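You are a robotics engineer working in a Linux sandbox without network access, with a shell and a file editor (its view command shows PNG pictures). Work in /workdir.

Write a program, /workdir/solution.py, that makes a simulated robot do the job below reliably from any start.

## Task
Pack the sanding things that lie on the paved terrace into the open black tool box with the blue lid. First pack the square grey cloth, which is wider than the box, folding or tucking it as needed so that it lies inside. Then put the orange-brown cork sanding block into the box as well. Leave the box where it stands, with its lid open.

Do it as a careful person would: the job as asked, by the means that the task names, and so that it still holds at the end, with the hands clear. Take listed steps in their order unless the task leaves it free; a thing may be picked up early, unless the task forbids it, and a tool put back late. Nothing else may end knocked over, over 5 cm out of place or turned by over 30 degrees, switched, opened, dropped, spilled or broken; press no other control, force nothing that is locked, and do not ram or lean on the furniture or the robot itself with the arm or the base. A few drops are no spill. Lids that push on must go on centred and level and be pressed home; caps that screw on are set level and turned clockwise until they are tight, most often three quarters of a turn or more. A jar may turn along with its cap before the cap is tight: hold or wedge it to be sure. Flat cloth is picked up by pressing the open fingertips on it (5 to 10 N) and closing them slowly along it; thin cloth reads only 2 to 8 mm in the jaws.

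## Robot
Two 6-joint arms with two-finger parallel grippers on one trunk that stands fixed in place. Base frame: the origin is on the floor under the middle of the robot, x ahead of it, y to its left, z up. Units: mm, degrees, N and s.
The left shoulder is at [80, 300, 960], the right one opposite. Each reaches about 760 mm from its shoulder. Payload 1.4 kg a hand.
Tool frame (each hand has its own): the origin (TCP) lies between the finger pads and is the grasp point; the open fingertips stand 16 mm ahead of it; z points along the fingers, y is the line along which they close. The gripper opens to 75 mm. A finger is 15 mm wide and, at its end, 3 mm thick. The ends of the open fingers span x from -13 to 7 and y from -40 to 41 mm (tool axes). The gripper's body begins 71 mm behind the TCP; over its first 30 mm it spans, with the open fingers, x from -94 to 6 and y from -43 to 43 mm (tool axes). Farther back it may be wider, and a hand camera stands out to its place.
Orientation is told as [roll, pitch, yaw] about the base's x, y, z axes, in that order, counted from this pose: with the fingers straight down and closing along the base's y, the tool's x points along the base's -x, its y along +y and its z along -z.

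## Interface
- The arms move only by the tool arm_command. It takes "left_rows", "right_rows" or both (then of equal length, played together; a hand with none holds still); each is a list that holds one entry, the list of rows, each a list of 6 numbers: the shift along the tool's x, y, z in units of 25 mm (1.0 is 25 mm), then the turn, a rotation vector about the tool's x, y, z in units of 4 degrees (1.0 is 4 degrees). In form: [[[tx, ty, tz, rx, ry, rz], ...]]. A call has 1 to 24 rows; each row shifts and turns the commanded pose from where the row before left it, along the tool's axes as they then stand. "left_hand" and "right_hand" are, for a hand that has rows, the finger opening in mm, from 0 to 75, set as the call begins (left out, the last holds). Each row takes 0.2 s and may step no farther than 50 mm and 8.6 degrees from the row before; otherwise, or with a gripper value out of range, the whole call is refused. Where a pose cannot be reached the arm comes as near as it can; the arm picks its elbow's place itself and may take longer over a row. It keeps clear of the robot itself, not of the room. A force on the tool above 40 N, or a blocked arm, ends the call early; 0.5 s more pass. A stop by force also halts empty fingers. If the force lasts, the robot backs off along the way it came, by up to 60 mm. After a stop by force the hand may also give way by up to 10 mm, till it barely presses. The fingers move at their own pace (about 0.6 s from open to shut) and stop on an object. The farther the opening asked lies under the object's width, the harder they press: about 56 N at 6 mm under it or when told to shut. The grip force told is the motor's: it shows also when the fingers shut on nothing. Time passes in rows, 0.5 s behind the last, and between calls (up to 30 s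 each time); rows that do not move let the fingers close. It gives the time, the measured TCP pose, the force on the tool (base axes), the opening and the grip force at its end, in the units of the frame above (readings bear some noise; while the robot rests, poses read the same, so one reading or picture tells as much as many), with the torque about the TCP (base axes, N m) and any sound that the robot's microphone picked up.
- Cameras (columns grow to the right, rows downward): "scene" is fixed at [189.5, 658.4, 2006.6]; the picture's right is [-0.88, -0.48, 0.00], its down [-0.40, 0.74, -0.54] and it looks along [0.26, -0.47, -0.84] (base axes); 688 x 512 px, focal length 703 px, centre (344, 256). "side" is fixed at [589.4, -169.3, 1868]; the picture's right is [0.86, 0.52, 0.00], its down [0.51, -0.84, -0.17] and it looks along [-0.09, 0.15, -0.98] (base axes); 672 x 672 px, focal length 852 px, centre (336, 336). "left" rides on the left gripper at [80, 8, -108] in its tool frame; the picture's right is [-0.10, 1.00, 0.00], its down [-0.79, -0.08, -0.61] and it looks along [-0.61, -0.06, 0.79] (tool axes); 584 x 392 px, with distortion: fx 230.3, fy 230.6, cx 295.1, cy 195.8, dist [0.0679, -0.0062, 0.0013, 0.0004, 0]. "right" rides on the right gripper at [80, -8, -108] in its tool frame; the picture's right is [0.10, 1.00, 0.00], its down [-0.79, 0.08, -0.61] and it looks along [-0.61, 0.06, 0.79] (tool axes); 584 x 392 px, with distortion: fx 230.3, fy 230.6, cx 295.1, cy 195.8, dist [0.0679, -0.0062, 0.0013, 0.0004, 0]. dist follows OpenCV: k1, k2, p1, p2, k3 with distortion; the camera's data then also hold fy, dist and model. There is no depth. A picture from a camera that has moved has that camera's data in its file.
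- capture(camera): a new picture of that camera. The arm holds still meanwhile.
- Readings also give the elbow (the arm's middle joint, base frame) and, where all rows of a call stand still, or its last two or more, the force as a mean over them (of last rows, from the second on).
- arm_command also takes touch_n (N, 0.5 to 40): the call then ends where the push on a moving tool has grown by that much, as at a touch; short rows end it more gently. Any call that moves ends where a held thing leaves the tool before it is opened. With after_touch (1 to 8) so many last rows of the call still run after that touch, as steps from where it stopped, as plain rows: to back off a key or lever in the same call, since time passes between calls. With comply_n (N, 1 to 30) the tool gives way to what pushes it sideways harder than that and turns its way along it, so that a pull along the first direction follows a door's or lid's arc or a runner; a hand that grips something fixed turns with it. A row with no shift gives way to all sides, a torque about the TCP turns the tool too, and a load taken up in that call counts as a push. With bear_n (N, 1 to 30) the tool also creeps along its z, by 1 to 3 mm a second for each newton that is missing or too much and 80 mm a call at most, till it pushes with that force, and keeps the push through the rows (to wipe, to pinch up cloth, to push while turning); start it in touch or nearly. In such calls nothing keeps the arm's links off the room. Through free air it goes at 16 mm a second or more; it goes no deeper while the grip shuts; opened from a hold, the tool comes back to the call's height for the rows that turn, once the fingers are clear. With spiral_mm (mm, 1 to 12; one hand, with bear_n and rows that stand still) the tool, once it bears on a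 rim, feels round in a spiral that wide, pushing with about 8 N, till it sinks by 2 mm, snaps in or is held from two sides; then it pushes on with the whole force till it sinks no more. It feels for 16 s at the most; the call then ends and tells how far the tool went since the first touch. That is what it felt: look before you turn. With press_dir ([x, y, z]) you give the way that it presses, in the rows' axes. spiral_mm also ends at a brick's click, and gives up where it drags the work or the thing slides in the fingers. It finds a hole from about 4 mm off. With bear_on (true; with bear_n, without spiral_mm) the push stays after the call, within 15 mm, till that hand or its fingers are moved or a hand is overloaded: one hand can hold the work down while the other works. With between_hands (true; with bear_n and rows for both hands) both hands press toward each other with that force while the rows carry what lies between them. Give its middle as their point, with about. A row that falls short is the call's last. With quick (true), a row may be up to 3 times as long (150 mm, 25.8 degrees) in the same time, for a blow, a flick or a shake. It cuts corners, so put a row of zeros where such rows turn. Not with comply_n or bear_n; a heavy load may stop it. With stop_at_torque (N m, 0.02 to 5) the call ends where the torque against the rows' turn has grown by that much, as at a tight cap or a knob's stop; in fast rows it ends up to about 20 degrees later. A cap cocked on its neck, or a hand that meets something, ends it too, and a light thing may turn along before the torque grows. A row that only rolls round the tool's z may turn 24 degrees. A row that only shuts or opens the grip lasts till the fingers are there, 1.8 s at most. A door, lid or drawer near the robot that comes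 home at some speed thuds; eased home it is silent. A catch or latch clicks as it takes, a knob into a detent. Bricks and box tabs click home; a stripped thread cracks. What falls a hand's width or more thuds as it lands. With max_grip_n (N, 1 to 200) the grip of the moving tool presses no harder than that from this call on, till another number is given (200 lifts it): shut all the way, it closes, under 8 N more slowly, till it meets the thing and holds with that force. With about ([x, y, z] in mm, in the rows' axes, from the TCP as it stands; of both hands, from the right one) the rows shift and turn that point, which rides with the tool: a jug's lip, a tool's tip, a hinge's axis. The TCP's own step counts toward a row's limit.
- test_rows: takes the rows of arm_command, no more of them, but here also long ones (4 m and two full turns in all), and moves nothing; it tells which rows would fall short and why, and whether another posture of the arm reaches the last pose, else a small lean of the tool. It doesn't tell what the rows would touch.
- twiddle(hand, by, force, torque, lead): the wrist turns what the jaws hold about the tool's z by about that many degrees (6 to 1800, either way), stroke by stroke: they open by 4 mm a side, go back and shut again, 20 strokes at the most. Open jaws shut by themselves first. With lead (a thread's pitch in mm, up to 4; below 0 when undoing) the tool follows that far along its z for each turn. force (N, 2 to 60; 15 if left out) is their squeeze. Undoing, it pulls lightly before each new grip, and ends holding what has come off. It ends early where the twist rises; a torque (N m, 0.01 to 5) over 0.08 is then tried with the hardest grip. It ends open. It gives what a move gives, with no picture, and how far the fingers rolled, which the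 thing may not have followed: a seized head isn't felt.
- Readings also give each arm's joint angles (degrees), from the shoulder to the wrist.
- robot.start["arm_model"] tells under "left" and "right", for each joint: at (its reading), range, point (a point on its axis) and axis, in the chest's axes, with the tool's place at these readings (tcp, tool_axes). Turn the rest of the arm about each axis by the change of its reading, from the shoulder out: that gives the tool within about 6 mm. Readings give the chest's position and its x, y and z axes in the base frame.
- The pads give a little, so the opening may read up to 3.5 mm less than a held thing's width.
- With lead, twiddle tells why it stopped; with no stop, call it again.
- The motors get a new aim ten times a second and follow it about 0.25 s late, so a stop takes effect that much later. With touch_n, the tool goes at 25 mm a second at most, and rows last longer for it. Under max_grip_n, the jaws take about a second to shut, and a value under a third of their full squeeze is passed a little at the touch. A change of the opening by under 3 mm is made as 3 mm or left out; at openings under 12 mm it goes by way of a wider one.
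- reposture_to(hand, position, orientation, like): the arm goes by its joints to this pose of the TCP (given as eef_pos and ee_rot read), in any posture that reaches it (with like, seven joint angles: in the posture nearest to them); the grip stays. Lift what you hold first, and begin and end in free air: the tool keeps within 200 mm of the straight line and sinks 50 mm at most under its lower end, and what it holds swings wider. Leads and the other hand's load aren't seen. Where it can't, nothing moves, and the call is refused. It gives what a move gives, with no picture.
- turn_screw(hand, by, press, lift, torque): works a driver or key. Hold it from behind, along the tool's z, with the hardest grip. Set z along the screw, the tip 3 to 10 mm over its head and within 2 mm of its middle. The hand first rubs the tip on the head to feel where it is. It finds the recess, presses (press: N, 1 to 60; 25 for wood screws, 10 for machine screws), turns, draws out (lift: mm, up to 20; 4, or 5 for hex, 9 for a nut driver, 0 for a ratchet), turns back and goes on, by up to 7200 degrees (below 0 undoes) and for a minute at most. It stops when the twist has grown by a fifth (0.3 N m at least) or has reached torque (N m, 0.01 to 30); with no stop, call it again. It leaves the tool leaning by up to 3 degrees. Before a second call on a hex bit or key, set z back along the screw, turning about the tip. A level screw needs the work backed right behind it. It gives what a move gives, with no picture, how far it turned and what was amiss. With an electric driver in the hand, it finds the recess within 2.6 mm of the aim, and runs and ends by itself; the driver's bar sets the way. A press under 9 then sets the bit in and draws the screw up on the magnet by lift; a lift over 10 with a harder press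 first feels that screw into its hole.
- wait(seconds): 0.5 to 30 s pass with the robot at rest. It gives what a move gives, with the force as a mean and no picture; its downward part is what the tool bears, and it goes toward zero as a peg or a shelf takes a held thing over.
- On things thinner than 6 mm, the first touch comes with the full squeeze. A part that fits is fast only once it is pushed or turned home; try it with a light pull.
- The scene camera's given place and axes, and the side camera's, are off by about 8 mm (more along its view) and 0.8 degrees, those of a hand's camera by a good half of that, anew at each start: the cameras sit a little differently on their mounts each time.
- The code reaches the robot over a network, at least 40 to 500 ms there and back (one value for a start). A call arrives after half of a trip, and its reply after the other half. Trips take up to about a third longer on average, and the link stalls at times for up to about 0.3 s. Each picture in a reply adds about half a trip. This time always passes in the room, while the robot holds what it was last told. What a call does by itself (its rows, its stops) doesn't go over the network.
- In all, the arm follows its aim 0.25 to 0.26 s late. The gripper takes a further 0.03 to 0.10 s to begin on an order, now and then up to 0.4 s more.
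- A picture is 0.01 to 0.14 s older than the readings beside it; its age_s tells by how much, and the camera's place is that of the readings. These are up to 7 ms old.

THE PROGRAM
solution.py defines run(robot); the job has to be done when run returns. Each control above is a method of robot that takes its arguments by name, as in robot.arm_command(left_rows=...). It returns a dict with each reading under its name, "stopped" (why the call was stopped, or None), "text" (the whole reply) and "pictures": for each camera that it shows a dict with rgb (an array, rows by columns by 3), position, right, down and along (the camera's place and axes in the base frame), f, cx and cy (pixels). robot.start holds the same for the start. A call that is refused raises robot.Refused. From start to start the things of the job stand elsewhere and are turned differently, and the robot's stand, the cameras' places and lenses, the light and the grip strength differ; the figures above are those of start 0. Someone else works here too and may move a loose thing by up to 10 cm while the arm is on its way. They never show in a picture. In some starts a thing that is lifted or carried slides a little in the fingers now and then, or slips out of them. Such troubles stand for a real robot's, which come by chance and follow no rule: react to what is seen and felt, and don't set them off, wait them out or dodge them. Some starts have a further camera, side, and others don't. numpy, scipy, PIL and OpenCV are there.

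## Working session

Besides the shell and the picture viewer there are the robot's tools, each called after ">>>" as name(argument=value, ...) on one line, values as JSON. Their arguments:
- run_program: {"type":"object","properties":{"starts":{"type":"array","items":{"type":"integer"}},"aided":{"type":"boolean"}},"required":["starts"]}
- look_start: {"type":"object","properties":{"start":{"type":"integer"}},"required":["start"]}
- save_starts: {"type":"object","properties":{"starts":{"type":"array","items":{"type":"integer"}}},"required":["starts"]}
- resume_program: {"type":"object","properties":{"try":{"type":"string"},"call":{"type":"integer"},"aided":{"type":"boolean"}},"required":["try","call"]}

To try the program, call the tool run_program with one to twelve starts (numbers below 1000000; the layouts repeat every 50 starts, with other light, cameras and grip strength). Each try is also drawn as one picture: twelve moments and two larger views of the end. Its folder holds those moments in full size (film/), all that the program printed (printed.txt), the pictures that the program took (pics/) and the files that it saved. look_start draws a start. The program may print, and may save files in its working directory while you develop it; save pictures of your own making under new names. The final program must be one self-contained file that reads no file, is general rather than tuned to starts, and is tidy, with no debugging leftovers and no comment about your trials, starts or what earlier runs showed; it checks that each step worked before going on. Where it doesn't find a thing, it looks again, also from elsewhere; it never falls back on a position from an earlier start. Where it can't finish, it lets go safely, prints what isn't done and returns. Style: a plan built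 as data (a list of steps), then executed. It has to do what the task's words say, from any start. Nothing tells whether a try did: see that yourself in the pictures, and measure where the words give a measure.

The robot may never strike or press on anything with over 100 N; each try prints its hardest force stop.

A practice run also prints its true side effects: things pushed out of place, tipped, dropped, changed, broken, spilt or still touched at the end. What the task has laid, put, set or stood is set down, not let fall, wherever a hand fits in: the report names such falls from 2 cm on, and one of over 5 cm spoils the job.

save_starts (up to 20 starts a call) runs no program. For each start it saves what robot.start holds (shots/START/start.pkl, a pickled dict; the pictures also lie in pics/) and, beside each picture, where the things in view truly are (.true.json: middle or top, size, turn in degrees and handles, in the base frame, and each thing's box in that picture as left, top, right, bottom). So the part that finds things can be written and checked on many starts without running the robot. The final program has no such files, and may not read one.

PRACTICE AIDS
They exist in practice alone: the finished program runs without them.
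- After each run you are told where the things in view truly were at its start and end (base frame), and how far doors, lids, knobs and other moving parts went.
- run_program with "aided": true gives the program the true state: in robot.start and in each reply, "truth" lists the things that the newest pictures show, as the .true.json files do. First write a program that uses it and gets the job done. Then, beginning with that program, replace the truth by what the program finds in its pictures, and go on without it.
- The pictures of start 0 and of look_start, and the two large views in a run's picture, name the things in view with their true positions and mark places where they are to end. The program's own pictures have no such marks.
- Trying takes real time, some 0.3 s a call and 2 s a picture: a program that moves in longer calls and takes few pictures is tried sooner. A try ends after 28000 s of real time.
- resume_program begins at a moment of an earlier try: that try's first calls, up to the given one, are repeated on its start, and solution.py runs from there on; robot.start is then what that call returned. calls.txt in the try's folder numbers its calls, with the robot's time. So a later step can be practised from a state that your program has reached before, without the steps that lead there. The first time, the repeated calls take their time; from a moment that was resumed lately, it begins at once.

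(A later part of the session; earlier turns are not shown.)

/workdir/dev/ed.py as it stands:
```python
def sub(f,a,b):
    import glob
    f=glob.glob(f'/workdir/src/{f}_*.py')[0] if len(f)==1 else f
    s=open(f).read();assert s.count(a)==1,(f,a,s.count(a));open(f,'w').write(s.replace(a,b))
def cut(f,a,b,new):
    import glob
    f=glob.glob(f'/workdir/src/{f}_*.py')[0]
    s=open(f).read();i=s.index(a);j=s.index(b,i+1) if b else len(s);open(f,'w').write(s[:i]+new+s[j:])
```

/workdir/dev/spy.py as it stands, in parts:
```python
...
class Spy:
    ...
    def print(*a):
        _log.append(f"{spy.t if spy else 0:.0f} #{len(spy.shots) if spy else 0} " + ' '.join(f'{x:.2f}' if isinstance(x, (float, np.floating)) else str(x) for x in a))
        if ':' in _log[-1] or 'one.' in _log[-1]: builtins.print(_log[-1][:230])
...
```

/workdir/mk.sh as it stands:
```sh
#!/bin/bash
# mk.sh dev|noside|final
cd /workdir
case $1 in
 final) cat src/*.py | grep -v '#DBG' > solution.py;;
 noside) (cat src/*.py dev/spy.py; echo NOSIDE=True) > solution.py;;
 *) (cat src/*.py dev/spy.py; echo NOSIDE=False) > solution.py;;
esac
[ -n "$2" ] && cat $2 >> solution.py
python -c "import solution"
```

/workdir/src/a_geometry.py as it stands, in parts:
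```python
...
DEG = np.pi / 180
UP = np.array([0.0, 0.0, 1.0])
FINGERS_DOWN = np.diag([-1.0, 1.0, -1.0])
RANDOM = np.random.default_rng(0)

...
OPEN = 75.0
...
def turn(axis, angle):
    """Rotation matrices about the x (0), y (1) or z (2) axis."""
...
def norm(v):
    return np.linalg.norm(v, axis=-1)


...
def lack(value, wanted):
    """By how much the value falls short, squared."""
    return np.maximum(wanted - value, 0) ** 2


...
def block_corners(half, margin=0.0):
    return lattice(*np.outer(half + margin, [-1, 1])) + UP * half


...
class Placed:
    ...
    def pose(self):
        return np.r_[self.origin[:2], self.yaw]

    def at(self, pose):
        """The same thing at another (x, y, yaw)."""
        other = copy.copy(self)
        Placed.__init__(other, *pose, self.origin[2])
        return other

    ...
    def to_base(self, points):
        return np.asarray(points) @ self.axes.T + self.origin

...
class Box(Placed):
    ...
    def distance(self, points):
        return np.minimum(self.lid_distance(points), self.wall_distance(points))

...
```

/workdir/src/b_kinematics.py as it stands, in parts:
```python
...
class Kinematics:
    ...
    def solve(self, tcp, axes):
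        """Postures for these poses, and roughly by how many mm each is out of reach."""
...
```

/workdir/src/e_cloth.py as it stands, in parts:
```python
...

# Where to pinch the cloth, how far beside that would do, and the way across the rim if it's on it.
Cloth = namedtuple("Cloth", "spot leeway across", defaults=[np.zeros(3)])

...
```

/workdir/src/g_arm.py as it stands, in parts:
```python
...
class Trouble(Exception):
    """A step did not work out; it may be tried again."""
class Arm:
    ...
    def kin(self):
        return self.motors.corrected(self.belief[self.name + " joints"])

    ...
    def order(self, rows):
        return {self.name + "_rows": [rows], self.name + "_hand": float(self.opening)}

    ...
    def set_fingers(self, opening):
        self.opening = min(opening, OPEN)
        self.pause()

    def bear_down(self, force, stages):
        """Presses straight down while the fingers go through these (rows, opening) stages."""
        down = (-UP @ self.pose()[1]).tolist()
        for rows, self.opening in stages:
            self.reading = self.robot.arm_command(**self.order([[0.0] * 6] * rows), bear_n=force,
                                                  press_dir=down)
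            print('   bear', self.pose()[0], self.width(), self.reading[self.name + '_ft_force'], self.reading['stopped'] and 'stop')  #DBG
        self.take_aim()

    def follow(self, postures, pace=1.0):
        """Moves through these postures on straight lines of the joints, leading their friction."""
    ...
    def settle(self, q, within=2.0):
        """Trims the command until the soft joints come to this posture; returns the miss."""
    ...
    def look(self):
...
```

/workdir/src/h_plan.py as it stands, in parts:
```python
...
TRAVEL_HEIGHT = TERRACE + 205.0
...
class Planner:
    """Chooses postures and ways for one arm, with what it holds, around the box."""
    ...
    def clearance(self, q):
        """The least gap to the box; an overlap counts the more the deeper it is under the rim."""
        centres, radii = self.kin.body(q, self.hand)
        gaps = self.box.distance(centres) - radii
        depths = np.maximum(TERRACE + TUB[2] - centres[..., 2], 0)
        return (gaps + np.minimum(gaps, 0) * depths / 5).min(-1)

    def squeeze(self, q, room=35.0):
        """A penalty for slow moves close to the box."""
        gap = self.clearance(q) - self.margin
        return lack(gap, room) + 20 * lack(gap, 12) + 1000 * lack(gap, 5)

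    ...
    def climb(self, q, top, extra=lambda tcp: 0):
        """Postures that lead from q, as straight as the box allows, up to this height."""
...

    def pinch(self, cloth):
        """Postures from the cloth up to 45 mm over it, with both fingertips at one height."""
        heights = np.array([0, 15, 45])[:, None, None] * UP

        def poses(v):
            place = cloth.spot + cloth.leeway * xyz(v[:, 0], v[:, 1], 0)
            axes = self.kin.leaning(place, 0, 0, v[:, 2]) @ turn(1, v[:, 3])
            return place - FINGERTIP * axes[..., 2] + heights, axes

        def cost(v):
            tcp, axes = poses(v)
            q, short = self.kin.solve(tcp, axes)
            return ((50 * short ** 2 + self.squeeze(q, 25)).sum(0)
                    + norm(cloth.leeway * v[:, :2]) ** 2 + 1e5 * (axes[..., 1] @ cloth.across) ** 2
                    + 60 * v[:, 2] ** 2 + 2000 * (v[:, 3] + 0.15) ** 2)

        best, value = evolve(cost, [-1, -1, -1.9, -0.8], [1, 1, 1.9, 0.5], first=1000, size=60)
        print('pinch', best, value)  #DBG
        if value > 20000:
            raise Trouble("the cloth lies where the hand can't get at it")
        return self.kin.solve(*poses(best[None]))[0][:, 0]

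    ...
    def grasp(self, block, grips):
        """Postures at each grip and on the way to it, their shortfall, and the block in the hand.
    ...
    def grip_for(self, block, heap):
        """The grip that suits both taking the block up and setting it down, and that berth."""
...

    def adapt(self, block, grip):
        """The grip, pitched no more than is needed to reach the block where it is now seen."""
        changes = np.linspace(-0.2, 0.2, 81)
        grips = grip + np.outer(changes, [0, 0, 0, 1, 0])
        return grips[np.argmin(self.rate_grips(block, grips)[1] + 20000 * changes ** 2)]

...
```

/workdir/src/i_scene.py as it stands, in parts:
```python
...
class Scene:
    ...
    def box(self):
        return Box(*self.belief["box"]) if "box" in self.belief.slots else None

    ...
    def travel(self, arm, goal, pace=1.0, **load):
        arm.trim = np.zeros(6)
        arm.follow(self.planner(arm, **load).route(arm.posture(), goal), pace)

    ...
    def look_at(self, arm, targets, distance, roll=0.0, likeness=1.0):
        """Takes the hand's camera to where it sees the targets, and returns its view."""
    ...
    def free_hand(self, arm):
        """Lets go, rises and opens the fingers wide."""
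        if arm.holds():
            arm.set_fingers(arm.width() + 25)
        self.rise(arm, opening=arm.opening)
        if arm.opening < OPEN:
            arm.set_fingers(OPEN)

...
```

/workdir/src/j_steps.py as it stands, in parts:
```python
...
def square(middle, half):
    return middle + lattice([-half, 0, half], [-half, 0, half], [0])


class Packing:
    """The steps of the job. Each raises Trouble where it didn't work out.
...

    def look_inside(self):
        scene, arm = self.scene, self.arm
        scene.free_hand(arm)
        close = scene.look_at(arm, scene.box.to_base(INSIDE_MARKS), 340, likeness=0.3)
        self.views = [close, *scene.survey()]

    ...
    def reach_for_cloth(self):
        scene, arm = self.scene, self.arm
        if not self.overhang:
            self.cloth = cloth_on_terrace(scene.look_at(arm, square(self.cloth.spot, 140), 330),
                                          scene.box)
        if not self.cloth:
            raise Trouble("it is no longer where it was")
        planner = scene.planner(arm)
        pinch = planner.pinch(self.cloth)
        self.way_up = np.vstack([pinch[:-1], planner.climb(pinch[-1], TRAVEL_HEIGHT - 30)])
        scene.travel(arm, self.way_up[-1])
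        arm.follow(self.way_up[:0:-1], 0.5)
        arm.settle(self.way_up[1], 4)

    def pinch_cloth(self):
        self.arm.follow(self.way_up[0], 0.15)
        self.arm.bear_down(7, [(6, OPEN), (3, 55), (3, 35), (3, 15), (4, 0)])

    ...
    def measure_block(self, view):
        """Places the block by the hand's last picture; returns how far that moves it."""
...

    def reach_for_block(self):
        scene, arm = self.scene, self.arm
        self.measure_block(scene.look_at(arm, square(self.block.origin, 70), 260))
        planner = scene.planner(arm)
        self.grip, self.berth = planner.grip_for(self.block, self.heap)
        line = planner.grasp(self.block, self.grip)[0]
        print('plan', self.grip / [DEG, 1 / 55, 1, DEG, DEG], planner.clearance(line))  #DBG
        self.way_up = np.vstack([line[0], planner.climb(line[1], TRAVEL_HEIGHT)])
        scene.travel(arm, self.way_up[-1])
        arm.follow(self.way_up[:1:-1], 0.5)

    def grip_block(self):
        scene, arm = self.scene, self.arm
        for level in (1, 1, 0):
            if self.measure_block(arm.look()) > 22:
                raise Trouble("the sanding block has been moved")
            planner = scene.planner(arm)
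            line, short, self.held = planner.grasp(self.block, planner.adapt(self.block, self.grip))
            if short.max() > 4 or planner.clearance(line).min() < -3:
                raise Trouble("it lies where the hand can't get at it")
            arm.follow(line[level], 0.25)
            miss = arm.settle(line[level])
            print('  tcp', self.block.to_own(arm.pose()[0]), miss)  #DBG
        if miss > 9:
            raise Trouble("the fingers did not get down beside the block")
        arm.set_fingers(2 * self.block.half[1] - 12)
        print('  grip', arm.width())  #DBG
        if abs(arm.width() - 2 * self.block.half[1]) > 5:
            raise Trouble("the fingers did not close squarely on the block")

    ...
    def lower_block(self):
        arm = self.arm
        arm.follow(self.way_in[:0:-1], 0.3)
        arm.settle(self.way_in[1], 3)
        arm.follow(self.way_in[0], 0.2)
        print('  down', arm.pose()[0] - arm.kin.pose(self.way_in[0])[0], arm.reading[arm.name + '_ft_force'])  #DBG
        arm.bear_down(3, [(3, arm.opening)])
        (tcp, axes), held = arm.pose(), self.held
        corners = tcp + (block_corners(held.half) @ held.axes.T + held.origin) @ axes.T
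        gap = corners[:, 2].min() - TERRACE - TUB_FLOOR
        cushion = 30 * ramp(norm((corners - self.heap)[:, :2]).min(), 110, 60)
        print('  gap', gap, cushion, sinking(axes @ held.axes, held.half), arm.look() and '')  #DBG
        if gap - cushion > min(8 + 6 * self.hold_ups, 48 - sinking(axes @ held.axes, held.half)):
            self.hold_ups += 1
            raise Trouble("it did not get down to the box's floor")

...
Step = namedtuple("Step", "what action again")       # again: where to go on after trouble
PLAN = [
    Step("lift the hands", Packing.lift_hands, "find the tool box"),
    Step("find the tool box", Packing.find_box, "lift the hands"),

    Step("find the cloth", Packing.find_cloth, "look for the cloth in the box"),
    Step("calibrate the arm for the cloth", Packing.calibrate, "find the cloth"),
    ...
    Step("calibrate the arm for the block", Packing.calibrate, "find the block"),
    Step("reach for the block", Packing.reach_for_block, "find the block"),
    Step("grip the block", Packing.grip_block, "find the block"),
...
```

```bash
cd /workdir/dev && cat > e1.py <<'EOF'
from ed import *
sub('e', '''# Where to pinch the cloth, how far beside that would do, and the way across the rim if it's on it.
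Cloth = namedtuple("Cloth", "spot leeway across", defaults=[np.zeros(3)])''',
'''# Where the fingertips are to press, how far beside that would do, and on the rim the way across it.
Patch = namedtuple("Patch", "spot leeway across", defaults=[np.zeros(3)])''')
import re,glob
f=glob.glob('/workdir/src/e_*.py')[0]; s=open(f).read(); open(f,'w').write(s.replace(' Cloth(',' Patch('))
sub('h','''    def pinch(self, cloth):
        """Postures from the cloth up''','''    def touch(self, patch):
        """Postures from the patch up''')
sub('h','place = cloth.spot + cloth.leeway','place = patch.spot + patch.leeway')
sub('h','norm(cloth.leeway * v[:, :2]) ** 2 + 1e5 * (axes[..., 1] @ cloth.across)','norm(patch.leeway * v[:, :2]) ** 2 + 1e5 * (axes[..., 1] @ patch.across)')
sub('h','''"the cloth lies where the hand can't get at it"''','''"it lies where the hand can't get at it"''')
sub('h','''    def adapt(self, block, grip):''','''    def awkward(self, block, grip):
        line, short, _ = self.grasp(block, grip)
        return abs(grip[-1]) > 4.5 * DEG or short.max() > 1 or self.clearance(line).min() < 10

    def slide_for(self, block, q):
        """The shift that draws the block, touched in this posture, off the box and into reach."""
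        shifts = 65 * turn(2, np.arange(0, 360, 10) * DEG)[..., 0]
        tcp, axes = self.kin.pose(q)
        ends, short = self.kin.solve(tcp + shifts, axes)
        corners = block.to_base(block_corners(block.half)) + shifts[:, None]
        return shifts[np.argmin(50 * short ** 2 + self.squeeze(ends)
                                + lack(self.box.distance(corners).min(-1), 90)
                                + 20 * norm(block.origin + shifts - self.kin.base - [400, 0, 0]))]

    def adapt(self, block, grip):''')
cut('g','    def bear_down(','            print(\'   bear','''    def bear_down(self, force, stages):
        """Presses straight down through these stages, each a count of rows, opening and shift."""
        axes = self.pose()[1]
        for count, self.opening, shift in stages:
            row = np.r_[shift @ axes / 25 / count, 0, 0, 0].tolist()
            self.reading = self.robot.arm_command(**self.order([row] * count), bear_n=force,
                                                  press_dir=(-UP @ axes).tolist())
''')
sub('a','UP = np.array([0.0, 0.0, 1.0])\n','UP = np.array([0.0, 0.0, 1.0])\nSTILL = np.zeros(3)\n')
sub('j','''        self.arm.bear_down(7, [(6, OPEN), (3, 55), (3, 35), (3, 15), (4, 0)])''',
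'''        self.arm.bear_down(7, [(6, OPEN, STILL), (3, 55, STILL), (3, 35, STILL), (3, 15, STILL),
                               (4, 0, STILL)])''')
sub('j','arm.bear_down(3, [(3, arm.opening)])','arm.bear_down(3, [(3, arm.opening, STILL)])')
cut('j','        planner = scene.planner(arm)\n        pinch =','    def pinch_cloth','''        self.hover_over(self.cloth)

''')
sub('j','''    def look_inside(self):''','''    def hover_over(self, patch):
        scene, arm = self.scene, self.arm
        planner = scene.planner(arm)
        touch = planner.touch(patch)
        self.way_up = np.vstack([touch[:-1], planner.climb(touch[-1], TRAVEL_HEIGHT - 30)])
        scene.travel(arm, self.way_up[-1])
        arm.follow(self.way_up[:0:-1], 0.5)
        arm.settle(self.way_up[1], 4)

    def look_inside(self):''')
cut('j','    def reach_for_block(self):','        print(\'plan\'','''    def choose_grip(self):
        scene, arm = self.scene, self.arm
        self.measure_block(scene.look_at(arm, square(self.block.origin, 70), 260))
        self.grip, self.berth = scene.planner(arm).grip_for(self.block, self.heap)
        print('choice', self.grip / [DEG, 1 / 55, 1, DEG, DEG], self.berth / [1, 1, DEG, DEG, DEG])  #DBG

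    def slide_block(self):
        """Where no square grip fits, the fingertips draw the block by its top to a better place."""
        scene, arm = self.scene, self.arm
        for _ in range(2):
            if not scene.planner(arm).awkward(self.block, self.grip):
                return
            self.hover_over(Patch(self.block.origin + 2 * UP * self.block.half, 5))
            if self.measure_block(arm.look()) > 22:
                raise Trouble("the sanding block has been moved")
            shift = scene.planner(arm).slide_for(self.block, self.way_up[0])
            print('slide', shift)  #DBG
            arm.set_fingers(25)
            arm.follow(self.way_up[0], 0.15)
            arm.bear_down(6, [(5, 25, STILL), (16, 25, shift)])
            scene.free_hand(arm)
            self.block = self.block.at(self.block.pose() + shift)
            self.choose_grip()

    def reach_for_block(self):
        scene, arm = self.scene, self.arm
        planner = scene.planner(arm)
        line = planner.grasp(self.block, self.grip)[0]
''')
EOF
python e1.py; cat > skipcloth.py <<'EOF'

def _fake(self):
    self.heap = self.scene.box.to_base([95 * np.sign(self.scene.box.axes[:, 0] @ [0.3, 1, 0]), 0, 35])
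PLAN[2:11] = [Step("fake", _fake, "fake")]
PLAN.pop()
EOF
cd .. && ./mk.sh dev dev/skipcloth.py
```

```text
(no output)
```

>>> run_program(starts=[105,136,124], aided=true)

```text
start 105: the program ran to its end; ended at 38 s after 17 calls; force stops 0; side effects: none; picture: runs/021_start105/film.png
truly, at the start (base frame, mm): rag middle [559.0, 339.0, 803.0], its own corners [[697.0, 474.0, 803.0], [433.0, 478.0, 804.0], [426.0, 211.0, 803.0], [690.0, 208.0, 804.0]], 100% lying open; tool box middle [505.0, -42.0, 861.0], turned -99.0 degrees; sanding block middle [624.0, -333.0, 815.0], turned 81.0 degrees; started screw middle [720.0, -403.0, 845.0], turned -90.0 degrees; brown screw box left flap middle [748.0, 364.0, 910.0], turned to 6.0 degrees (shut 0.0, open 110.0); short batten middle [763.0, -403.0, 827.0], turned 0.0 degrees; tool box lid middle [678.0, -69.0, 1017.0], turned to 105.0 degrees (shut 0.0, open 105.0); brown screw box lock tab middle [803.0, 313.0, 912.0], turned to 22.0 degrees (shut -89.0, open 110.0); pointed picket middle [719.0, -566.0, 809.0], turned -90.0 degrees; brown screw box middle [813.0, 342.0, 854.0], turned -18.0 degrees; started screw middle [808.0, -403.0, 845.0], turned -90.0 degrees; wood chip middle [719.0, 567.0, 801.0], turned 25.0 degrees; wood chip middle [827.0, 253.0, 801.0], turned -40.0 degrees
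truly, at the end (base frame, mm): rag middle [559.0, 339.0, 803.0], its own corners [[697.0, 474.0, 803.0], [433.0, 478.0, 804.0], [426.0, 211.0, 803.0], [690.0, 208.0, 804.0]], 100% lying open; tool box middle [505.0, -42.0, 861.0], turned -99.0 degrees; sanding block middle [624.0, -333.0, 815.0], turned 81.0 degrees; tool box lid middle [678.0, -69.0, 1017.0], turned to 105.0 degrees (shut 0.0, open 105.0)
truly, parts that move: brown screw box left flap turns from 0 (shut) to 110 (open) degrees: 6 at the start, 6 to 6 on the way, 6 at the end; tool box lid turns from 0 (shut) to 105 (open) degrees: 105 at the start, 105 to 105 on the way, 105 at the end; brown screw box lock tab turns from -89 (shut) to 110 (open) degrees: 22 at the start, 22 to 22 on the way, 22 at the end
Traceback (most recent call last):
  File "solution.py", line 1716, in run
    try: _run(spy)
         ~~~~^^^^^
  File "solution.py", line 1667, in run
    if attempt(robot, job, PLAN[index]):
       ~~~~~~~^^^^^^^^^^^^^^^^^^^^^^^^^
  File "solution.py", line 1654, in attempt
    step.action(job)
    ~~~~~~~~~~~^^^^^
  File "solution.py", line 1527, in reach_for_block
    line = planner.grasp(self.block, self.grip)[0]
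           ~~~~~~~~~~~~~^^^^^^^^^^^^^^^^^^^^^^^
  File "solution.py", line 1184, in grasp
    way, along, height, pitch, lean = grips.T
                                      ^^^^^^^
AttributeError: 'NoneType' object has no attribute 'T'

start 136: the program ran to its end; ended at 34 s after 17 calls; force stops 0; side effects: none; picture: runs/021_start136/film.png
truly, at the start (base frame, mm): rag middle [559.0, 389.0, 803.0], its own corners [[697.0, 524.0, 803.0], [433.0, 528.0, 804.0], [426.0, 261.0, 803.0], [690.0, 258.0, 804.0]], 100% lying open; tool box middle [570.0, 20.0, 861.0], turned -90.0 degrees; sanding block middle [565.0, -245.0, 815.0], turned -172.0 degrees; brown screw box left flap middle [748.0, 414.0, 910.0], turned to 6.0 degrees (shut 0.0, open 110.0); short batten middle [763.0, -353.0, 827.0], turned 0.0 degrees; pointed picket middle [719.0, -516.0, 809.0], turned -90.0 degrees; brown screw box lock tab middle [803.0, 363.0, 912.0], turned to 22.0 degrees (shut -89.0, open 110.0); brown screw box middle [813.0, 392.0, 854.0], turned -18.0 degrees; wood chip middle [827.0, 303.0, 801.0], turned -40.0 degrees
truly, at the end (base frame, mm): rag middle [559.0, 389.0, 803.0], its own corners [[697.0, 524.0, 803.0], [433.0, 528.0, 804.0], [426.0, 261.0, 803.0], [690.0, 258.0, 804.0]], 100% lying open; tool box middle [570.0, 20.0, 861.0], turned -90.0 degrees; sanding block middle [565.0, -245.0, 815.0], turned -172.0 degrees; tool box lid middle [745.0, 20.0, 1017.0], turned to 105.0 degrees (shut 0.0, open 105.0)
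truly, parts that move: brown screw box left flap turns from 0 (shut) to 110 (open) degrees: 6 at the start, 6 to 6 on the way, 6 at the end; brown screw box lock tab turns from -89 (shut) to 110 (open) degrees: 22 at the start, 22 to 22 on the way, 22 at the end; tool box lid turns from 0 (shut) to 105 (open) degrees: 105 at the start, 105 to 105 on the way, 105 at the end
Traceback (most recent call last):
  File "solution.py", line 1716, in run
    try: _run(spy)
         ~~~~^^^^^
  File "solution.py", line 1667, in run
    if attempt(robot, job, PLAN[index]):
       ~~~~~~~^^^^^^^^^^^^^^^^^^^^^^^^^
  File "solution.py", line 1654, in attempt
    step.action(job)
    ~~~~~~~~~~~^^^^^
  File "solution.py", line 1527, in reach_for_block
    line = planner.grasp(self.block, self.grip)[0]
           ~~~~~~~~~~~~~^^^^^^^^^^^^^^^^^^^^^^^
  File "solution.py", line 1184, in grasp
    way, along, height, pitch, lean = grips.T
                                      ^^^^^^^
AttributeError: 'NoneType' object has no attribute 'T'

start 124: the program ran to its end; ended at 38 s after 17 calls; force stops 0; side effects: none; picture: runs/021_start124/film.png
truly, at the start (base frame, mm): rag middle [559.0, 389.0, 803.0], its own corners [[697.0, 524.0, 803.0], [433.0, 528.0, 804.0], [426.0, 261.0, 803.0], [690.0, 258.0, 804.0]], 100% lying open; tool box middle [542.0, 29.0, 861.0], turned 100.0 degrees; sanding block middle [595.0, -263.0, 815.0], turned -60.0 degrees; tool box lid middle [370.0, -1.0, 1017.0], turned to 105.0 degrees (shut 0.0, open 105.0); started screw middle [720.0, -353.0, 845.0], turned -90.0 degrees; brown screw box left flap middle [748.0, 414.0, 910.0], turned to 6.0 degrees (shut 0.0, open 110.0); short batten middle [763.0, -353.0, 827.0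], turned 0.0 degrees; pointed picket middle [719.0, -516.0, 809.0], turned -90.0 degrees; brown screw box lock tab middle [803.0, 363.0, 912.0], turned to 22.0 degrees (shut -89.0, open 110.0); started screw middle [808.0, -353.0, 845.0], turned -90.0 degrees; brown screw box middle [813.0, 392.0, 854.0], turned -18.0 degrees; wood chip middle [827.0, 303.0, 801.0], turned -40.0 degrees
truly, at the end (base frame, mm): rag middle [559.0, 389.0, 803.0], its own corners [[697.0, 524.0, 803.0], [433.0, 528.0, 804.0], [426.0, 261.0, 803.0], [690.0, 258.0, 804.0]], 100% lying open; tool box middle [542.0, 29.0, 861.0], turned 100.0 degrees; sanding block middle [595.0, -263.0, 815.0], turned -60.0 degrees; tool box lid middle [370.0, -1.0, 1017.0], turned to 105.0 degrees (shut 0.0, open 105.0)
truly, parts that move: tool box lid turns from 0 (shut) to 105 (open) degrees: 105 at the start, 105 to 105 on the way, 105 at the end; brown screw box left flap turns from 0 (shut) to 110 (open) degrees: 6 at the start, 6 to 6 on the way, 6 at the end; brown screw box lock tab turns from -89 (shut) to 110 (open) degrees: 22 at the start, 22 to 22 on the way, 22 at the end
Traceback (most recent call last):
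  File "solution.py", line 1716, in run
    try: _run(spy)
         ~~~~^^^^^
  File "solution.py", line 1667, in run
    if attempt(robot, job, PLAN[index]):
       ~~~~~~~^^^^^^^^^^^^^^^^^^^^^^^^^
  File "solution.py", line 1654, in attempt
    step.action(job)
    ~~~~~~~~~~~^^^^^
  File "solution.py", line 1527, in reach_for_block
    line = planner.grasp(self.block, self.grip)[0]
           ~~~~~~~~~~~~~^^^^^^^^^^^^^^^^^^^^^^^
  File "solution.py", line 1184, in grasp
    way, along, height, pitch, lean = grips.T
                                      ^^^^^^^
AttributeError: 'NoneType' object has no attribute 'T'
```

```bash
cd /workdir/dev && python - <<'EOF'
from ed import *
sub('j','''    Step("reach for the block",''','''    Step("choose a grip on the block", Packing.choose_grip, "find the block"),
    Step("slide the block into easy reach", Packing.slide_block, "find the block"),
    Step("reach for the block",''')
EOF
cd .. && ./mk.sh dev dev/skipcloth.py
```

```text
(no output)
```

>>> run_program(starts=[105,136,124], aided=true)

```text
start 105: the program ran to its end; ended at 181 s after 64 calls; force stops 0; side effects: none; picture: runs/022_start105/film.png
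truly, at the start (base frame, mm): rag middle [559.0, 339.0, 803.0], its own corners [[697.0, 474.0, 803.0], [433.0, 478.0, 804.0], [426.0, 211.0, 803.0], [690.0, 208.0, 804.0]], 100% lying open; tool box middle [505.0, -42.0, 861.0], turned -99.0 degrees; sanding block middle [624.0, -333.0, 815.0], turned 81.0 degrees; started screw middle [720.0, -403.0, 845.0], turned -90.0 degrees; brown screw box left flap middle [748.0, 364.0, 910.0], turned to 6.0 degrees (shut 0.0, open 110.0); short batten middle [763.0, -403.0, 827.0], turned 0.0 degrees; tool box lid middle [678.0, -69.0, 1017.0], turned to 105.0 degrees (shut 0.0, open 105.0); brown screw box lock tab middle [803.0, 313.0, 912.0], turned to 22.0 degrees (shut -89.0, open 110.0); pointed picket middle [719.0, -566.0, 809.0], turned -90.0 degrees; brown screw box middle [813.0, 342.0, 854.0], turned -18.0 degrees; started screw middle [808.0, -403.0, 845.0], turned -90.0 degrees; wood chip middle [719.0, 567.0, 801.0], turned 25.0 degrees; wood chip middle [827.0, 253.0, 801.0], turned -40.0 degrees
truly, at the end (base frame, mm): rag middle [559.0, 339.0, 803.0], its own corners [[697.0, 474.0, 803.0], [433.0, 478.0, 804.0], [426.0, 211.0, 803.0], [690.0, 208.0, 804.0]], 100% lying open; tool box middle [505.0, -42.0, 861.0], turned -99.0 degrees; sanding block middle [493.0, -95.0, 819.0], turned 81.0 degrees
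truly, parts that move: brown screw box left flap turns from 0 (shut) to 110 (open) degrees: 6 at the start, 6 to 6 on the way, 6 at the end; tool box lid turns from 0 (shut) to 105 (open) degrees: 105 at the start, 105 to 105 on the way, 105 at the end; brown screw box lock tab turns from -89 (shut) to 110 (open) degrees: 22 at the start, 22 to 22 on the way, 22 at the end
73 #9 Could not slide the block into easy reach: the sanding block has been moved
179 #24 Done: the cloth and the sanding block lie in the tool box.

start 136: the program ran to its end; ended at 168 s after 65 calls; force stops 0; side effects: none; picture: runs/022_start136/film.png
truly, at the start (base frame, mm): rag middle [559.0, 389.0, 803.0], its own corners [[697.0, 524.0, 803.0], [433.0, 528.0, 804.0], [426.0, 261.0, 803.0], [690.0, 258.0, 804.0]], 100% lying open; tool box middle [570.0, 20.0, 861.0], turned -90.0 degrees; sanding block middle [565.0, -245.0, 815.0], turned -172.0 degrees; brown screw box left flap middle [748.0, 414.0, 910.0], turned to 6.0 degrees (shut 0.0, open 110.0); short batten middle [763.0, -353.0, 827.0], turned 0.0 degrees; pointed picket middle [719.0, -516.0, 809.0], turned -90.0 degrees; brown screw box lock tab middle [803.0, 363.0, 912.0], turned to 22.0 degrees (shut -89.0, open 110.0); brown screw box middle [813.0, 392.0, 854.0], turned -18.0 degrees; wood chip middle [827.0, 303.0, 801.0], turned -40.0 degrees
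truly, at the end (base frame, mm): rag middle [559.0, 389.0, 803.0], its own corners [[697.0, 524.0, 803.0], [433.0, 528.0, 804.0], [426.0, 261.0, 803.0], [690.0, 258.0, 804.0]], 100% lying open; tool box middle [570.0, 20.0, 861.0], turned -90.0 degrees; sanding block middle [598.0, -42.0, 819.0], turned 92.0 degrees
truly, parts that move: brown screw box left flap turns from 0 (shut) to 110 (open) degrees: 6 at the start, 6 to 6 on the way, 6 at the end; brown screw box lock tab turns from -89 (shut) to 110 (open) degrees: 22 at the start, 22 to 22 on the way, 22 at the end; tool box lid turns from 0 (shut) to 105 (open) degrees: 105 at the start, 105 to 105 on the way, 105 at the end
167 #21 Done: the cloth and the sanding block lie in the tool box.

start 124: the program ran to its end; ended at 162 s after 66 calls; force stops 0; side effects: none; picture: runs/022_start124/film.png
truly, at the start (base frame, mm): rag middle [559.0, 389.0, 803.0], its own corners [[697.0, 524.0, 803.0], [433.0, 528.0, 804.0], [426.0, 261.0, 803.0], [690.0, 258.0, 804.0]], 100% lying open; tool box middle [542.0, 29.0, 861.0], turned 100.0 degrees; sanding block middle [595.0, -263.0, 815.0], turned -60.0 degrees; tool box lid middle [370.0, -1.0, 1017.0], turned to 105.0 degrees (shut 0.0, open 105.0); started screw middle [720.0, -353.0, 845.0], turned -90.0 degrees; brown screw box left flap middle [748.0, 414.0, 910.0], turned to 6.0 degrees (shut 0.0, open 110.0); short batten middle [763.0, -353.0, 827.0], turned 0.0 degrees; pointed picket middle [719.0, -516.0, 809.0], turned -90.0 degrees; brown screw box lock tab middle [803.0, 363.0, 912.0], turned to 22.0 degrees (shut -89.0, open 110.0); started screw middle [808.0, -353.0, 845.0], turned -90.0 degrees; brown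 screw box middle [813.0, 392.0, 854.0], turned -18.0 degrees; wood chip middle [827.0, 303.0, 801.0], turned -40.0 degrees
truly, at the end (base frame, mm): rag middle [559.0, 389.0, 803.0], its own corners [[697.0, 524.0, 803.0], [433.0, 528.0, 804.0], [426.0, 261.0, 803.0], [690.0, 258.0, 804.0]], 100% lying open; tool box middle [542.0, 29.0, 861.0], turned 100.0 degrees; sanding block middle [545.0, -81.0, 859.0], turned -169.0 degrees
truly, parts that move: tool box lid turns from 0 (shut) to 105 (open) degrees: 105 at the start, 105 to 105 on the way, 105 at the end; brown screw box left flap turns from 0 (shut) to 110 (open) degrees: 6 at the start, 6 to 6 on the way, 6 at the end; brown screw box lock tab turns from -89 (shut) to 110 (open) degrees: 22 at the start, 22 to 22 on the way, 22 at the end
68 #9 Could not slide the block into easy reach: the sanding block has been moved
162 #24 Done: the cloth and the sanding block lie in the tool box.
```

```bash
cd /workdir && for s in 105 136 124; do echo == $s; grep -v -E "look [0-9]|settle" runs/022_start$s/log.txt | sed -n '4,32p' | cut -c1-130; done
```

```text
== 105
4 #2 box anew [502.9 -40.2  -1.7]
46 #8 block [ 625.3 -332.8   81.5] [-0.1  3.7  1.8 -0.4 -0.1 -0.2]
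46 #8 choice [  0.   -7.7   6.7 -30.2 -11. ] [98.2 15.7 16.7  7.2  0. ]
46 #8 pinch [-0.9 -1.  -0.  -0.4] 436.51
70 #8       TRUE sanding block [ 556. -396.  815.   84.] 
73 #9 block [ 555.4 -393.2   84.8] [ 0.3  2.8  2.3 -0.1  0.2 -0.2]
73 #9 Could not slide the block into easy reach: the sanding block has been moved
91 #13 block [ 557.7 -394.6   84.9] [-0.1  1.8  0.9 -0.2 -0.  -0.1]
91 #13 choice [ 0.   0.3  7.1 -2.4  0. ] [ 55.8   3.1 179.9  -2.1  -0. ]
91 #13 plan [ 0.   0.3  7.1 -2.4  0. ] [48.3 44.6]
115 #14 block [ 556.7 -395.    84.2] [-0.5  0.3  1.5 -0.1 -0.1 -0.1]
120 #14   tcp [-0.5 -0.8 55.5] 0.84
120 #15 block [ 556.5 -394.7   84.4] [-0.5  0.   0.4  0.  -0.1 -0. ]
123 #15   tcp [ 0.  -1.4 55.5] 1.42
123 #16 block [ 555.7 -394.    84.5] [-0.6 -0.   1.1  0.  -0.1 -0.1]
127 #16   tcp [ 0.1 -0.1 21.8] 1.59
129 #16   grip 61.10
132 #16       TRUE sanding block [ 561. -399. 1002.   72.] 
132 #19   hold 0.93 0.95 [-1.9  0.  -1. ] [ 0. -0.  0.]
132 #19   berth [ 53.2  -3.7 180.   -0.3   0. ] [32.4 34.6 44.8 58.5 76.4 88.4]
143 #19       TRUE sanding block [ 512. -131. 1068.   71.] 
145 #19       TRUE sanding block [ 504.  -92. 1030.   76.] 
145 #20   hold 0.94 0.95 [0.9 0.  1.4] [ 0.  -3.2  0. ]
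145 #20   berth [ 55.6  -3.1 180.   -0.6   0. ] [32.5 34.6 44.8 55.3 70.1 82.6]
149 #20       TRUE sanding block [ 505.  -93. 1036.   72.] 
153 #20       TRUE sanding block [495. -94. 863.  79.] 
156 #20       TRUE sanding block [493. -96. 820.  81.] 
156 #20   down [ 0.4 -0.2 -0.1] [7.9, 5.6, 2.5]
157 #20    bear [491.6 -92.7 828.4] 61.10 [8.6, 4.6, 5.0] None
== 136
4 #2 box anew [564.6  28.8   4.7]
42 #8 block [ 565.2 -241.8    7. ] [-0.4  0.6  1.2 -0.  -0.   0. ]
42 #8 choice [  0.   -2.9   7.3 -32.8   9.2] [ 17.8  19.1 154.9  -9.4   0. ]
42 #8 pinch [-0.2 -0.9  1.3 -0.5] 418.22
68 #9 block [ 565.3 -240.8    8.4] [ 0.3 -1.5  1.2  0.1  0.   0.3]
68 #9 slide [-32.5 -56.3   0. ]
74 #9    bear [ 564.7 -254.7  846.8] 25.10 [6.0, 0.0, 6.9] None
78 #9       TRUE sanding block [ 556. -275.  815. -173.] 
78 #9    bear [ 553.6 -289.9  846.5] 24.80 [5.8, 2.2, 8.6] None
88 #10 block [ 558.1 -273.1    7.5] [-1.4  0.4  0.9  0.  -0.1 -0.2]
88 #10 choice [ 0.  -2.   6.9 -8.  -0. ] [68.7 26.4  2.6 19.1  0. ]
88 #10 plan [ 0.  -2.   6.9 -8.  -0. ] [24.1 25.3]
109 #11 block [ 558.1 -273.2    7.8] [-0.8  0.1  2.5 -0.  -0.1  0.1]
112 #11   tcp [-3.   0.2 55.8] 0.52
112 #12 block [ 558.4 -271.9    7.9] [-1.   0.2  2.2 -0.  -0.1 -0.1]
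115 #12   tcp [-3.3 -0.4 55.1] 0.80
115 #13 block [ 558.3 -271.7    7.9] [-0.6 -0.1  0.9 -0.  -0.1  0. ]
120 #13   tcp [-2.4  0.1 23.6] 0.42
121 #13   grip 61.00
125 #13       TRUE sanding block [ 561. -274.  991.  175.] 
125 #16   hold 0.94 0.95 [-1.5  0.   0.5] [ 0.  -0.1  0. ]
125 #16   berth [70.3 21.3  2.4 17.6  0. ] [33.6 34.7 35.9 56.6 69.4]
135 #16       TRUE sanding block [ 595.  -61. 1019.   98.] 
136 #16       TRUE sanding block [ 600.  -42. 1028.   92.] 
136 #17   hold 0.91 0.95 [2.2 0.  1.9] [0.  1.3 0. ]
136 #17   berth [69.9 23.   2.9 18.3  0. ] [33.6 35.  36.4 57.  68.5]
140 #17       TRUE sanding block [ 595.  -42. 1034.   95.] 
144 #17       TRUE sanding block [593. -43. 873.  92.] 
145 #17       TRUE sanding block [593. -45. 874.  92.] 
== 124
4 #2 box anew [542.6  34.3   1.7]
47 #8 block [ 596.3 -264.   119.9] [ 0.8  2.1  1.9 -0.1  0.1  0. ]
47 #8 choice [180.  -41.2  12.5 -13.9 -11.5] [-109.9   15.9  172.5    3.    54.1]
47 #8 pinch [-0.3 -0.   0.  -0.3] 76.86
68 #8       TRUE sanding block [ 505. -251.  815.  -59.] 
68 #9 block [ 501.4 -248.8  120.8] [ 0. -0. -0. -0.  0.  0.]
68 #9 Could not slide the block into easy reach: the sanding block has been moved
84 #13 block [ 505.4 -249.1  121. ] [-1.   1.4  1.3 -0.1  0.   0.4]
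84 #13 choice [180.  -41.2   7.2   5.7  -2.4] [-75.2 -14.2 176.9   8.5  85.1]
84 #13 plan [180.  -41.2   7.2   5.7  -2.4] [21.9 24.1]
106 #14 block [ 504.  -249.3  120.7] [ 0.9  0.6  1.6  0.   0.  -0.1]
112 #14   tcp [-41.8   3.4  59.1] 2.36
112 #15 block [ 503.9 -249.1  121.3] [ 1.   0.4  1.8 -0.  -0.   0.5]
115 #15   tcp [-42.4   2.2  56. ] 1.53
115 #16 block [ 504.9 -249.8  121.3] [ 0.8  0.1  1.3 -0.   0.   0.1]
117 #16   tcp [-40.8  -0.3  26.6] 1.35
119 #16   grip 61.60
123 #16       TRUE sanding block [ 501. -281.  980.  -32.] 
123 #19   hold 0.85 0.86 [-2.4  0.   1.2] [0.  1.9 0. ]
123 #19   berth [-73.3  -3.9 176.3  14.2  84. ] [ 7.2 21.1 34.4 48.2]
132 #19       TRUE sanding block [ 589. -180. 1049.   21.] 
135 #19       TRUE sanding block [558. -86. 991. -72.] 
135 #20   hold 0.92 0.93 [ 4.9  0.  -0.5] [-0.  -5.9  0. ]
135 #20   berth [-93.4   8.8 169.3   7.   83.7] [ 7.8 29.7 36.1 47.1]
138 #20       TRUE sanding block [ 554.  -90.  992. -101.] 
141 #20       TRUE sanding block [ 549.  -91.  906. -129.] 
142 #20       TRUE sanding block [ 550.  -91.  909. -133.] 
144 #20       TRUE sanding block [550. -82. 863. 140.] 
144 #20   down [ 1.5 -1.   0.3] [2.2, -0.6, 0.0]
```

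```bash
cd /workdir && cp dev/skipcloth.py dev/forceslide.py && cat >> dev/forceslide.py <<'EOF'
Planner.awkward = lambda *a: True
PLAN[:] = PLAN[:[s.what for s in PLAN].index("reach for the block")]
EOF
./mk.sh dev dev/forceslide.py
```

```text
(no output)
```

>>> run_program(starts=[5,8,32,33], aided=true)

```text
start 5: the program ran to its end; ended at 196 s after 57 calls; force stops 0; side effects: none; picture: runs/023_start5/film.png
truly, at the start (base frame, mm): rag middle [559.0, 339.0, 803.0], its own corners [[697.0, 474.0, 803.0], [433.0, 478.0, 804.0], [426.0, 211.0, 803.0], [690.0, 208.0, 804.0]], 100% lying open; tool box middle [505.0, -42.0, 861.0], turned -99.0 degrees; sanding block middle [624.0, -333.0, 815.0], turned 81.0 degrees; started screw middle [720.0, -403.0, 845.0], turned -90.0 degrees; brown screw box left flap middle [748.0, 364.0, 910.0], turned to 6.0 degrees (shut 0.0, open 110.0); short batten middle [763.0, -403.0, 827.0], turned 0.0 degrees; tool box lid middle [678.0, -69.0, 1017.0], turned to 105.0 degrees (shut 0.0, open 105.0); brown screw box lock tab middle [803.0, 313.0, 912.0], turned to 22.0 degrees (shut -89.0, open 110.0); pointed picket middle [719.0, -566.0, 809.0], turned -90.0 degrees; brown screw box middle [813.0, 342.0, 854.0], turned -18.0 degrees; started screw middle [808.0, -403.0, 845.0], turned -90.0 degrees; wood chip middle [719.0, 567.0, 801.0], turned 25.0 degrees; wood chip middle [827.0, 253.0, 801.0], turned -40.0 degrees
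truly, at the end (base frame, mm): rag middle [559.0, 339.0, 803.0], its own corners [[697.0, 474.0, 803.0], [433.0, 478.0, 804.0], [426.0, 211.0, 803.0], [690.0, 208.0, 804.0]], 100% lying open; tool box middle [505.0, -42.0, 861.0], turned -99.0 degrees; sanding block middle [692.0, -264.0, 815.0], turned 80.0 degrees
truly, parts that move: brown screw box left flap turns from 0 (shut) to 110 (open) degrees: 6 at the start, 6 to 6 on the way, 6 at the end; tool box lid turns from 0 (shut) to 105 (open) degrees: 105 at the start, 105 to 105 on the way, 105 at the end; brown screw box lock tab turns from -89 (shut) to 110 (open) degrees: 22 at the start, 22 to 22 on the way, 22 at the end
72 #9 Could not slide the block into easy reach: the sanding block has been moved
90 #13 Could not slide the block into easy reach: it lies where the hand can't get at it
120 #17 Could not slide the block into easy reach: it lies where the hand can't get at it
149 #21 Could not slide the block into easy reach: it lies where the hand can't get at it
177 #25 Could not slide the block into easy reach: it lies where the hand can't get at it
196 #25 Not done: slide the block into easy reach

start 8: the program ran to its end; ended at 133 s after 44 calls; force stops 0; side effects: none; picture: runs/023_start8/film.png
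truly, at the start (base frame, mm): rag middle [609.0, 439.0, 803.0], its own corners [[747.0, 574.0, 803.0], [483.0, 578.0, 804.0], [476.0, 311.0, 803.0], [740.0, 308.0, 804.0]], 100% lying open; tool box middle [571.0, 44.0, 861.0], turned 85.0 degrees; sanding block middle [549.0, -260.0, 815.0], turned -51.0 degrees; tool box lid middle [397.0, 59.0, 1017.0], turned to 105.0 degrees (shut 0.0, open 105.0); pointed picket middle [769.0, -466.0, 809.0], turned -90.0 degrees; short batten middle [813.0, -303.0, 827.0], turned 0.0 degrees
truly, at the end (base frame, mm): rag middle [609.0, 439.0, 803.0], its own corners [[747.0, 574.0, 803.0], [483.0, 578.0, 804.0], [476.0, 311.0, 803.0], [740.0, 308.0, 804.0]], 100% lying open; tool box middle [571.0, 44.0, 861.0], turned 85.0 degrees; sanding block middle [523.0, -288.0, 815.0], turned -52.0 degrees; started screw middle [770.0, -303.0, 845.0], turned -90.0 degrees; tool box lid middle [397.0, 59.0, 1017.0], turned to 105.0 degrees (shut 0.0, open 105.0); pointed picket middle [769.0, -466.0, 809.0], turned -90.0 degrees; short batten middle [813.0, -303.0, 827.0], turned 0.0 degrees
truly, parts that move: tool box lid turns from 0 (shut) to 105 (open) degrees: 105 at the start, 105 to 105 on the way, 105 at the end
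132 #12 Done: the cloth and the sanding block lie in the tool box.

start 32: the program ran to its end; ended at 128 s after 45 calls; force stops 0; side effects: none; picture: runs/023_start32/film.png
truly, at the start (base frame, mm): rag middle [559.0, 389.0, 803.0], its own corners [[697.0, 524.0, 803.0], [433.0, 528.0, 804.0], [426.0, 261.0, 803.0], [690.0, 258.0, 804.0]], 100% lying open; tool box middle [570.0, 20.0, 861.0], turned -90.0 degrees; sanding block middle [573.0, -245.0, 815.0], turned -4.0 degrees; brown screw box left flap middle [748.0, 414.0, 910.0], turned to 6.0 degrees (shut 0.0, open 110.0); short batten middle [763.0, -353.0, 827.0], turned 0.0 degrees; pointed picket middle [719.0, -516.0, 809.0], turned -90.0 degrees; brown screw box lock tab middle [803.0, 363.0, 912.0], turned to 22.0 degrees (shut -89.0, open 110.0); brown screw box middle [813.0, 392.0, 854.0], turned -18.0 degrees
truly, at the end (base frame, mm): rag middle [559.0, 389.0, 803.0], its own corners [[697.0, 524.0, 803.0], [433.0, 528.0, 804.0], [426.0, 261.0, 803.0], [690.0, 258.0, 804.0]], 100% lying open; tool box middle [570.0, 20.0, 861.0], turned -90.0 degrees; sanding block middle [552.0, -279.0, 815.0], turned -4.0 degrees; started screw middle [720.0, -353.0, 845.0], turned -90.0 degrees; short batten middle [763.0, -353.0, 827.0], turned 0.0 degrees; pointed picket middle [719.0, -516.0, 809.0], turned -90.0 degrees; started screw middle [808.0, -353.0, 845.0], turned -90.0 degrees; pointed picket middle [808.0, -516.0, 809.0], turned -90.0 degrees
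truly, parts that move: brown screw box left flap turns from 0 (shut) to 110 (open) degrees: 6 at the start, 6 to 6 on the way, 6 at the end; brown screw box lock tab turns from -89 (shut) to 110 (open) degrees: 22 at the start, 22 to 22 on the way, 22 at the end; tool box lid turns from 0 (shut) to 105 (open) degrees: 105 at the start, 105 to 105 on the way, 105 at the end
127 #12 Done: the cloth and the sanding block lie in the tool box.

start 33: the program ran to its end; ended at 127 s after 46 calls; force stops 0; side effects: none; picture: runs/023_start33/film.png
truly, at the start (base frame, mm): rag middle [609.0, 389.0, 803.0], its own corners [[747.0, 524.0, 803.0], [483.0, 528.0, 804.0], [476.0, 261.0, 803.0], [740.0, 258.0, 804.0]], 100% lying open; tool box middle [607.0, 37.0, 861.0], turned 83.0 degrees; sanding block middle [632.0, -278.0, 815.0], turned -137.0 degrees; tool box lid middle [434.0, 57.0, 1017.0], turned to 105.0 degrees (shut 0.0, open 105.0); started screw middle [770.0, -353.0, 845.0], turned -90.0 degrees; short batten middle [813.0, -353.0, 827.0], turned 0.0 degrees; pointed picket middle [769.0, -516.0, 809.0], turned -90.0 degrees
truly, at the end (base frame, mm): rag middle [609.0, 389.0, 803.0], its own corners [[747.0, 524.0, 803.0], [483.0, 528.0, 804.0], [476.0, 261.0, 803.0], [740.0, 258.0, 804.0]], 100% lying open; tool box middle [607.0, 37.0, 861.0], turned 83.0 degrees; sanding block middle [624.0, -286.0, 815.0], turned -137.0 degrees; started screw middle [770.0, -353.0, 845.0], turned -90.0 degrees; short batten middle [813.0, -353.0, 827.0], turned 0.0 degrees; pointed picket middle [769.0, -516.0, 809.0], turned -90.0 degrees; started screw middle [858.0, -353.0, 845.0], turned -90.0 degrees; tool box lid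 middle [434.0, 57.0, 1017.0], turned to 105.0 degrees (shut 0.0, open 105.0); pointed picket middle [858.0, -516.0, 809.0], turned -90.0 degrees
truly, parts that move: tool box lid turns from 0 (shut) to 105 (open) degrees: 105 at the start, 105 to 105 on the way, 105 at the end
127 #12 Done: the cloth and the sanding block lie in the tool box.
```

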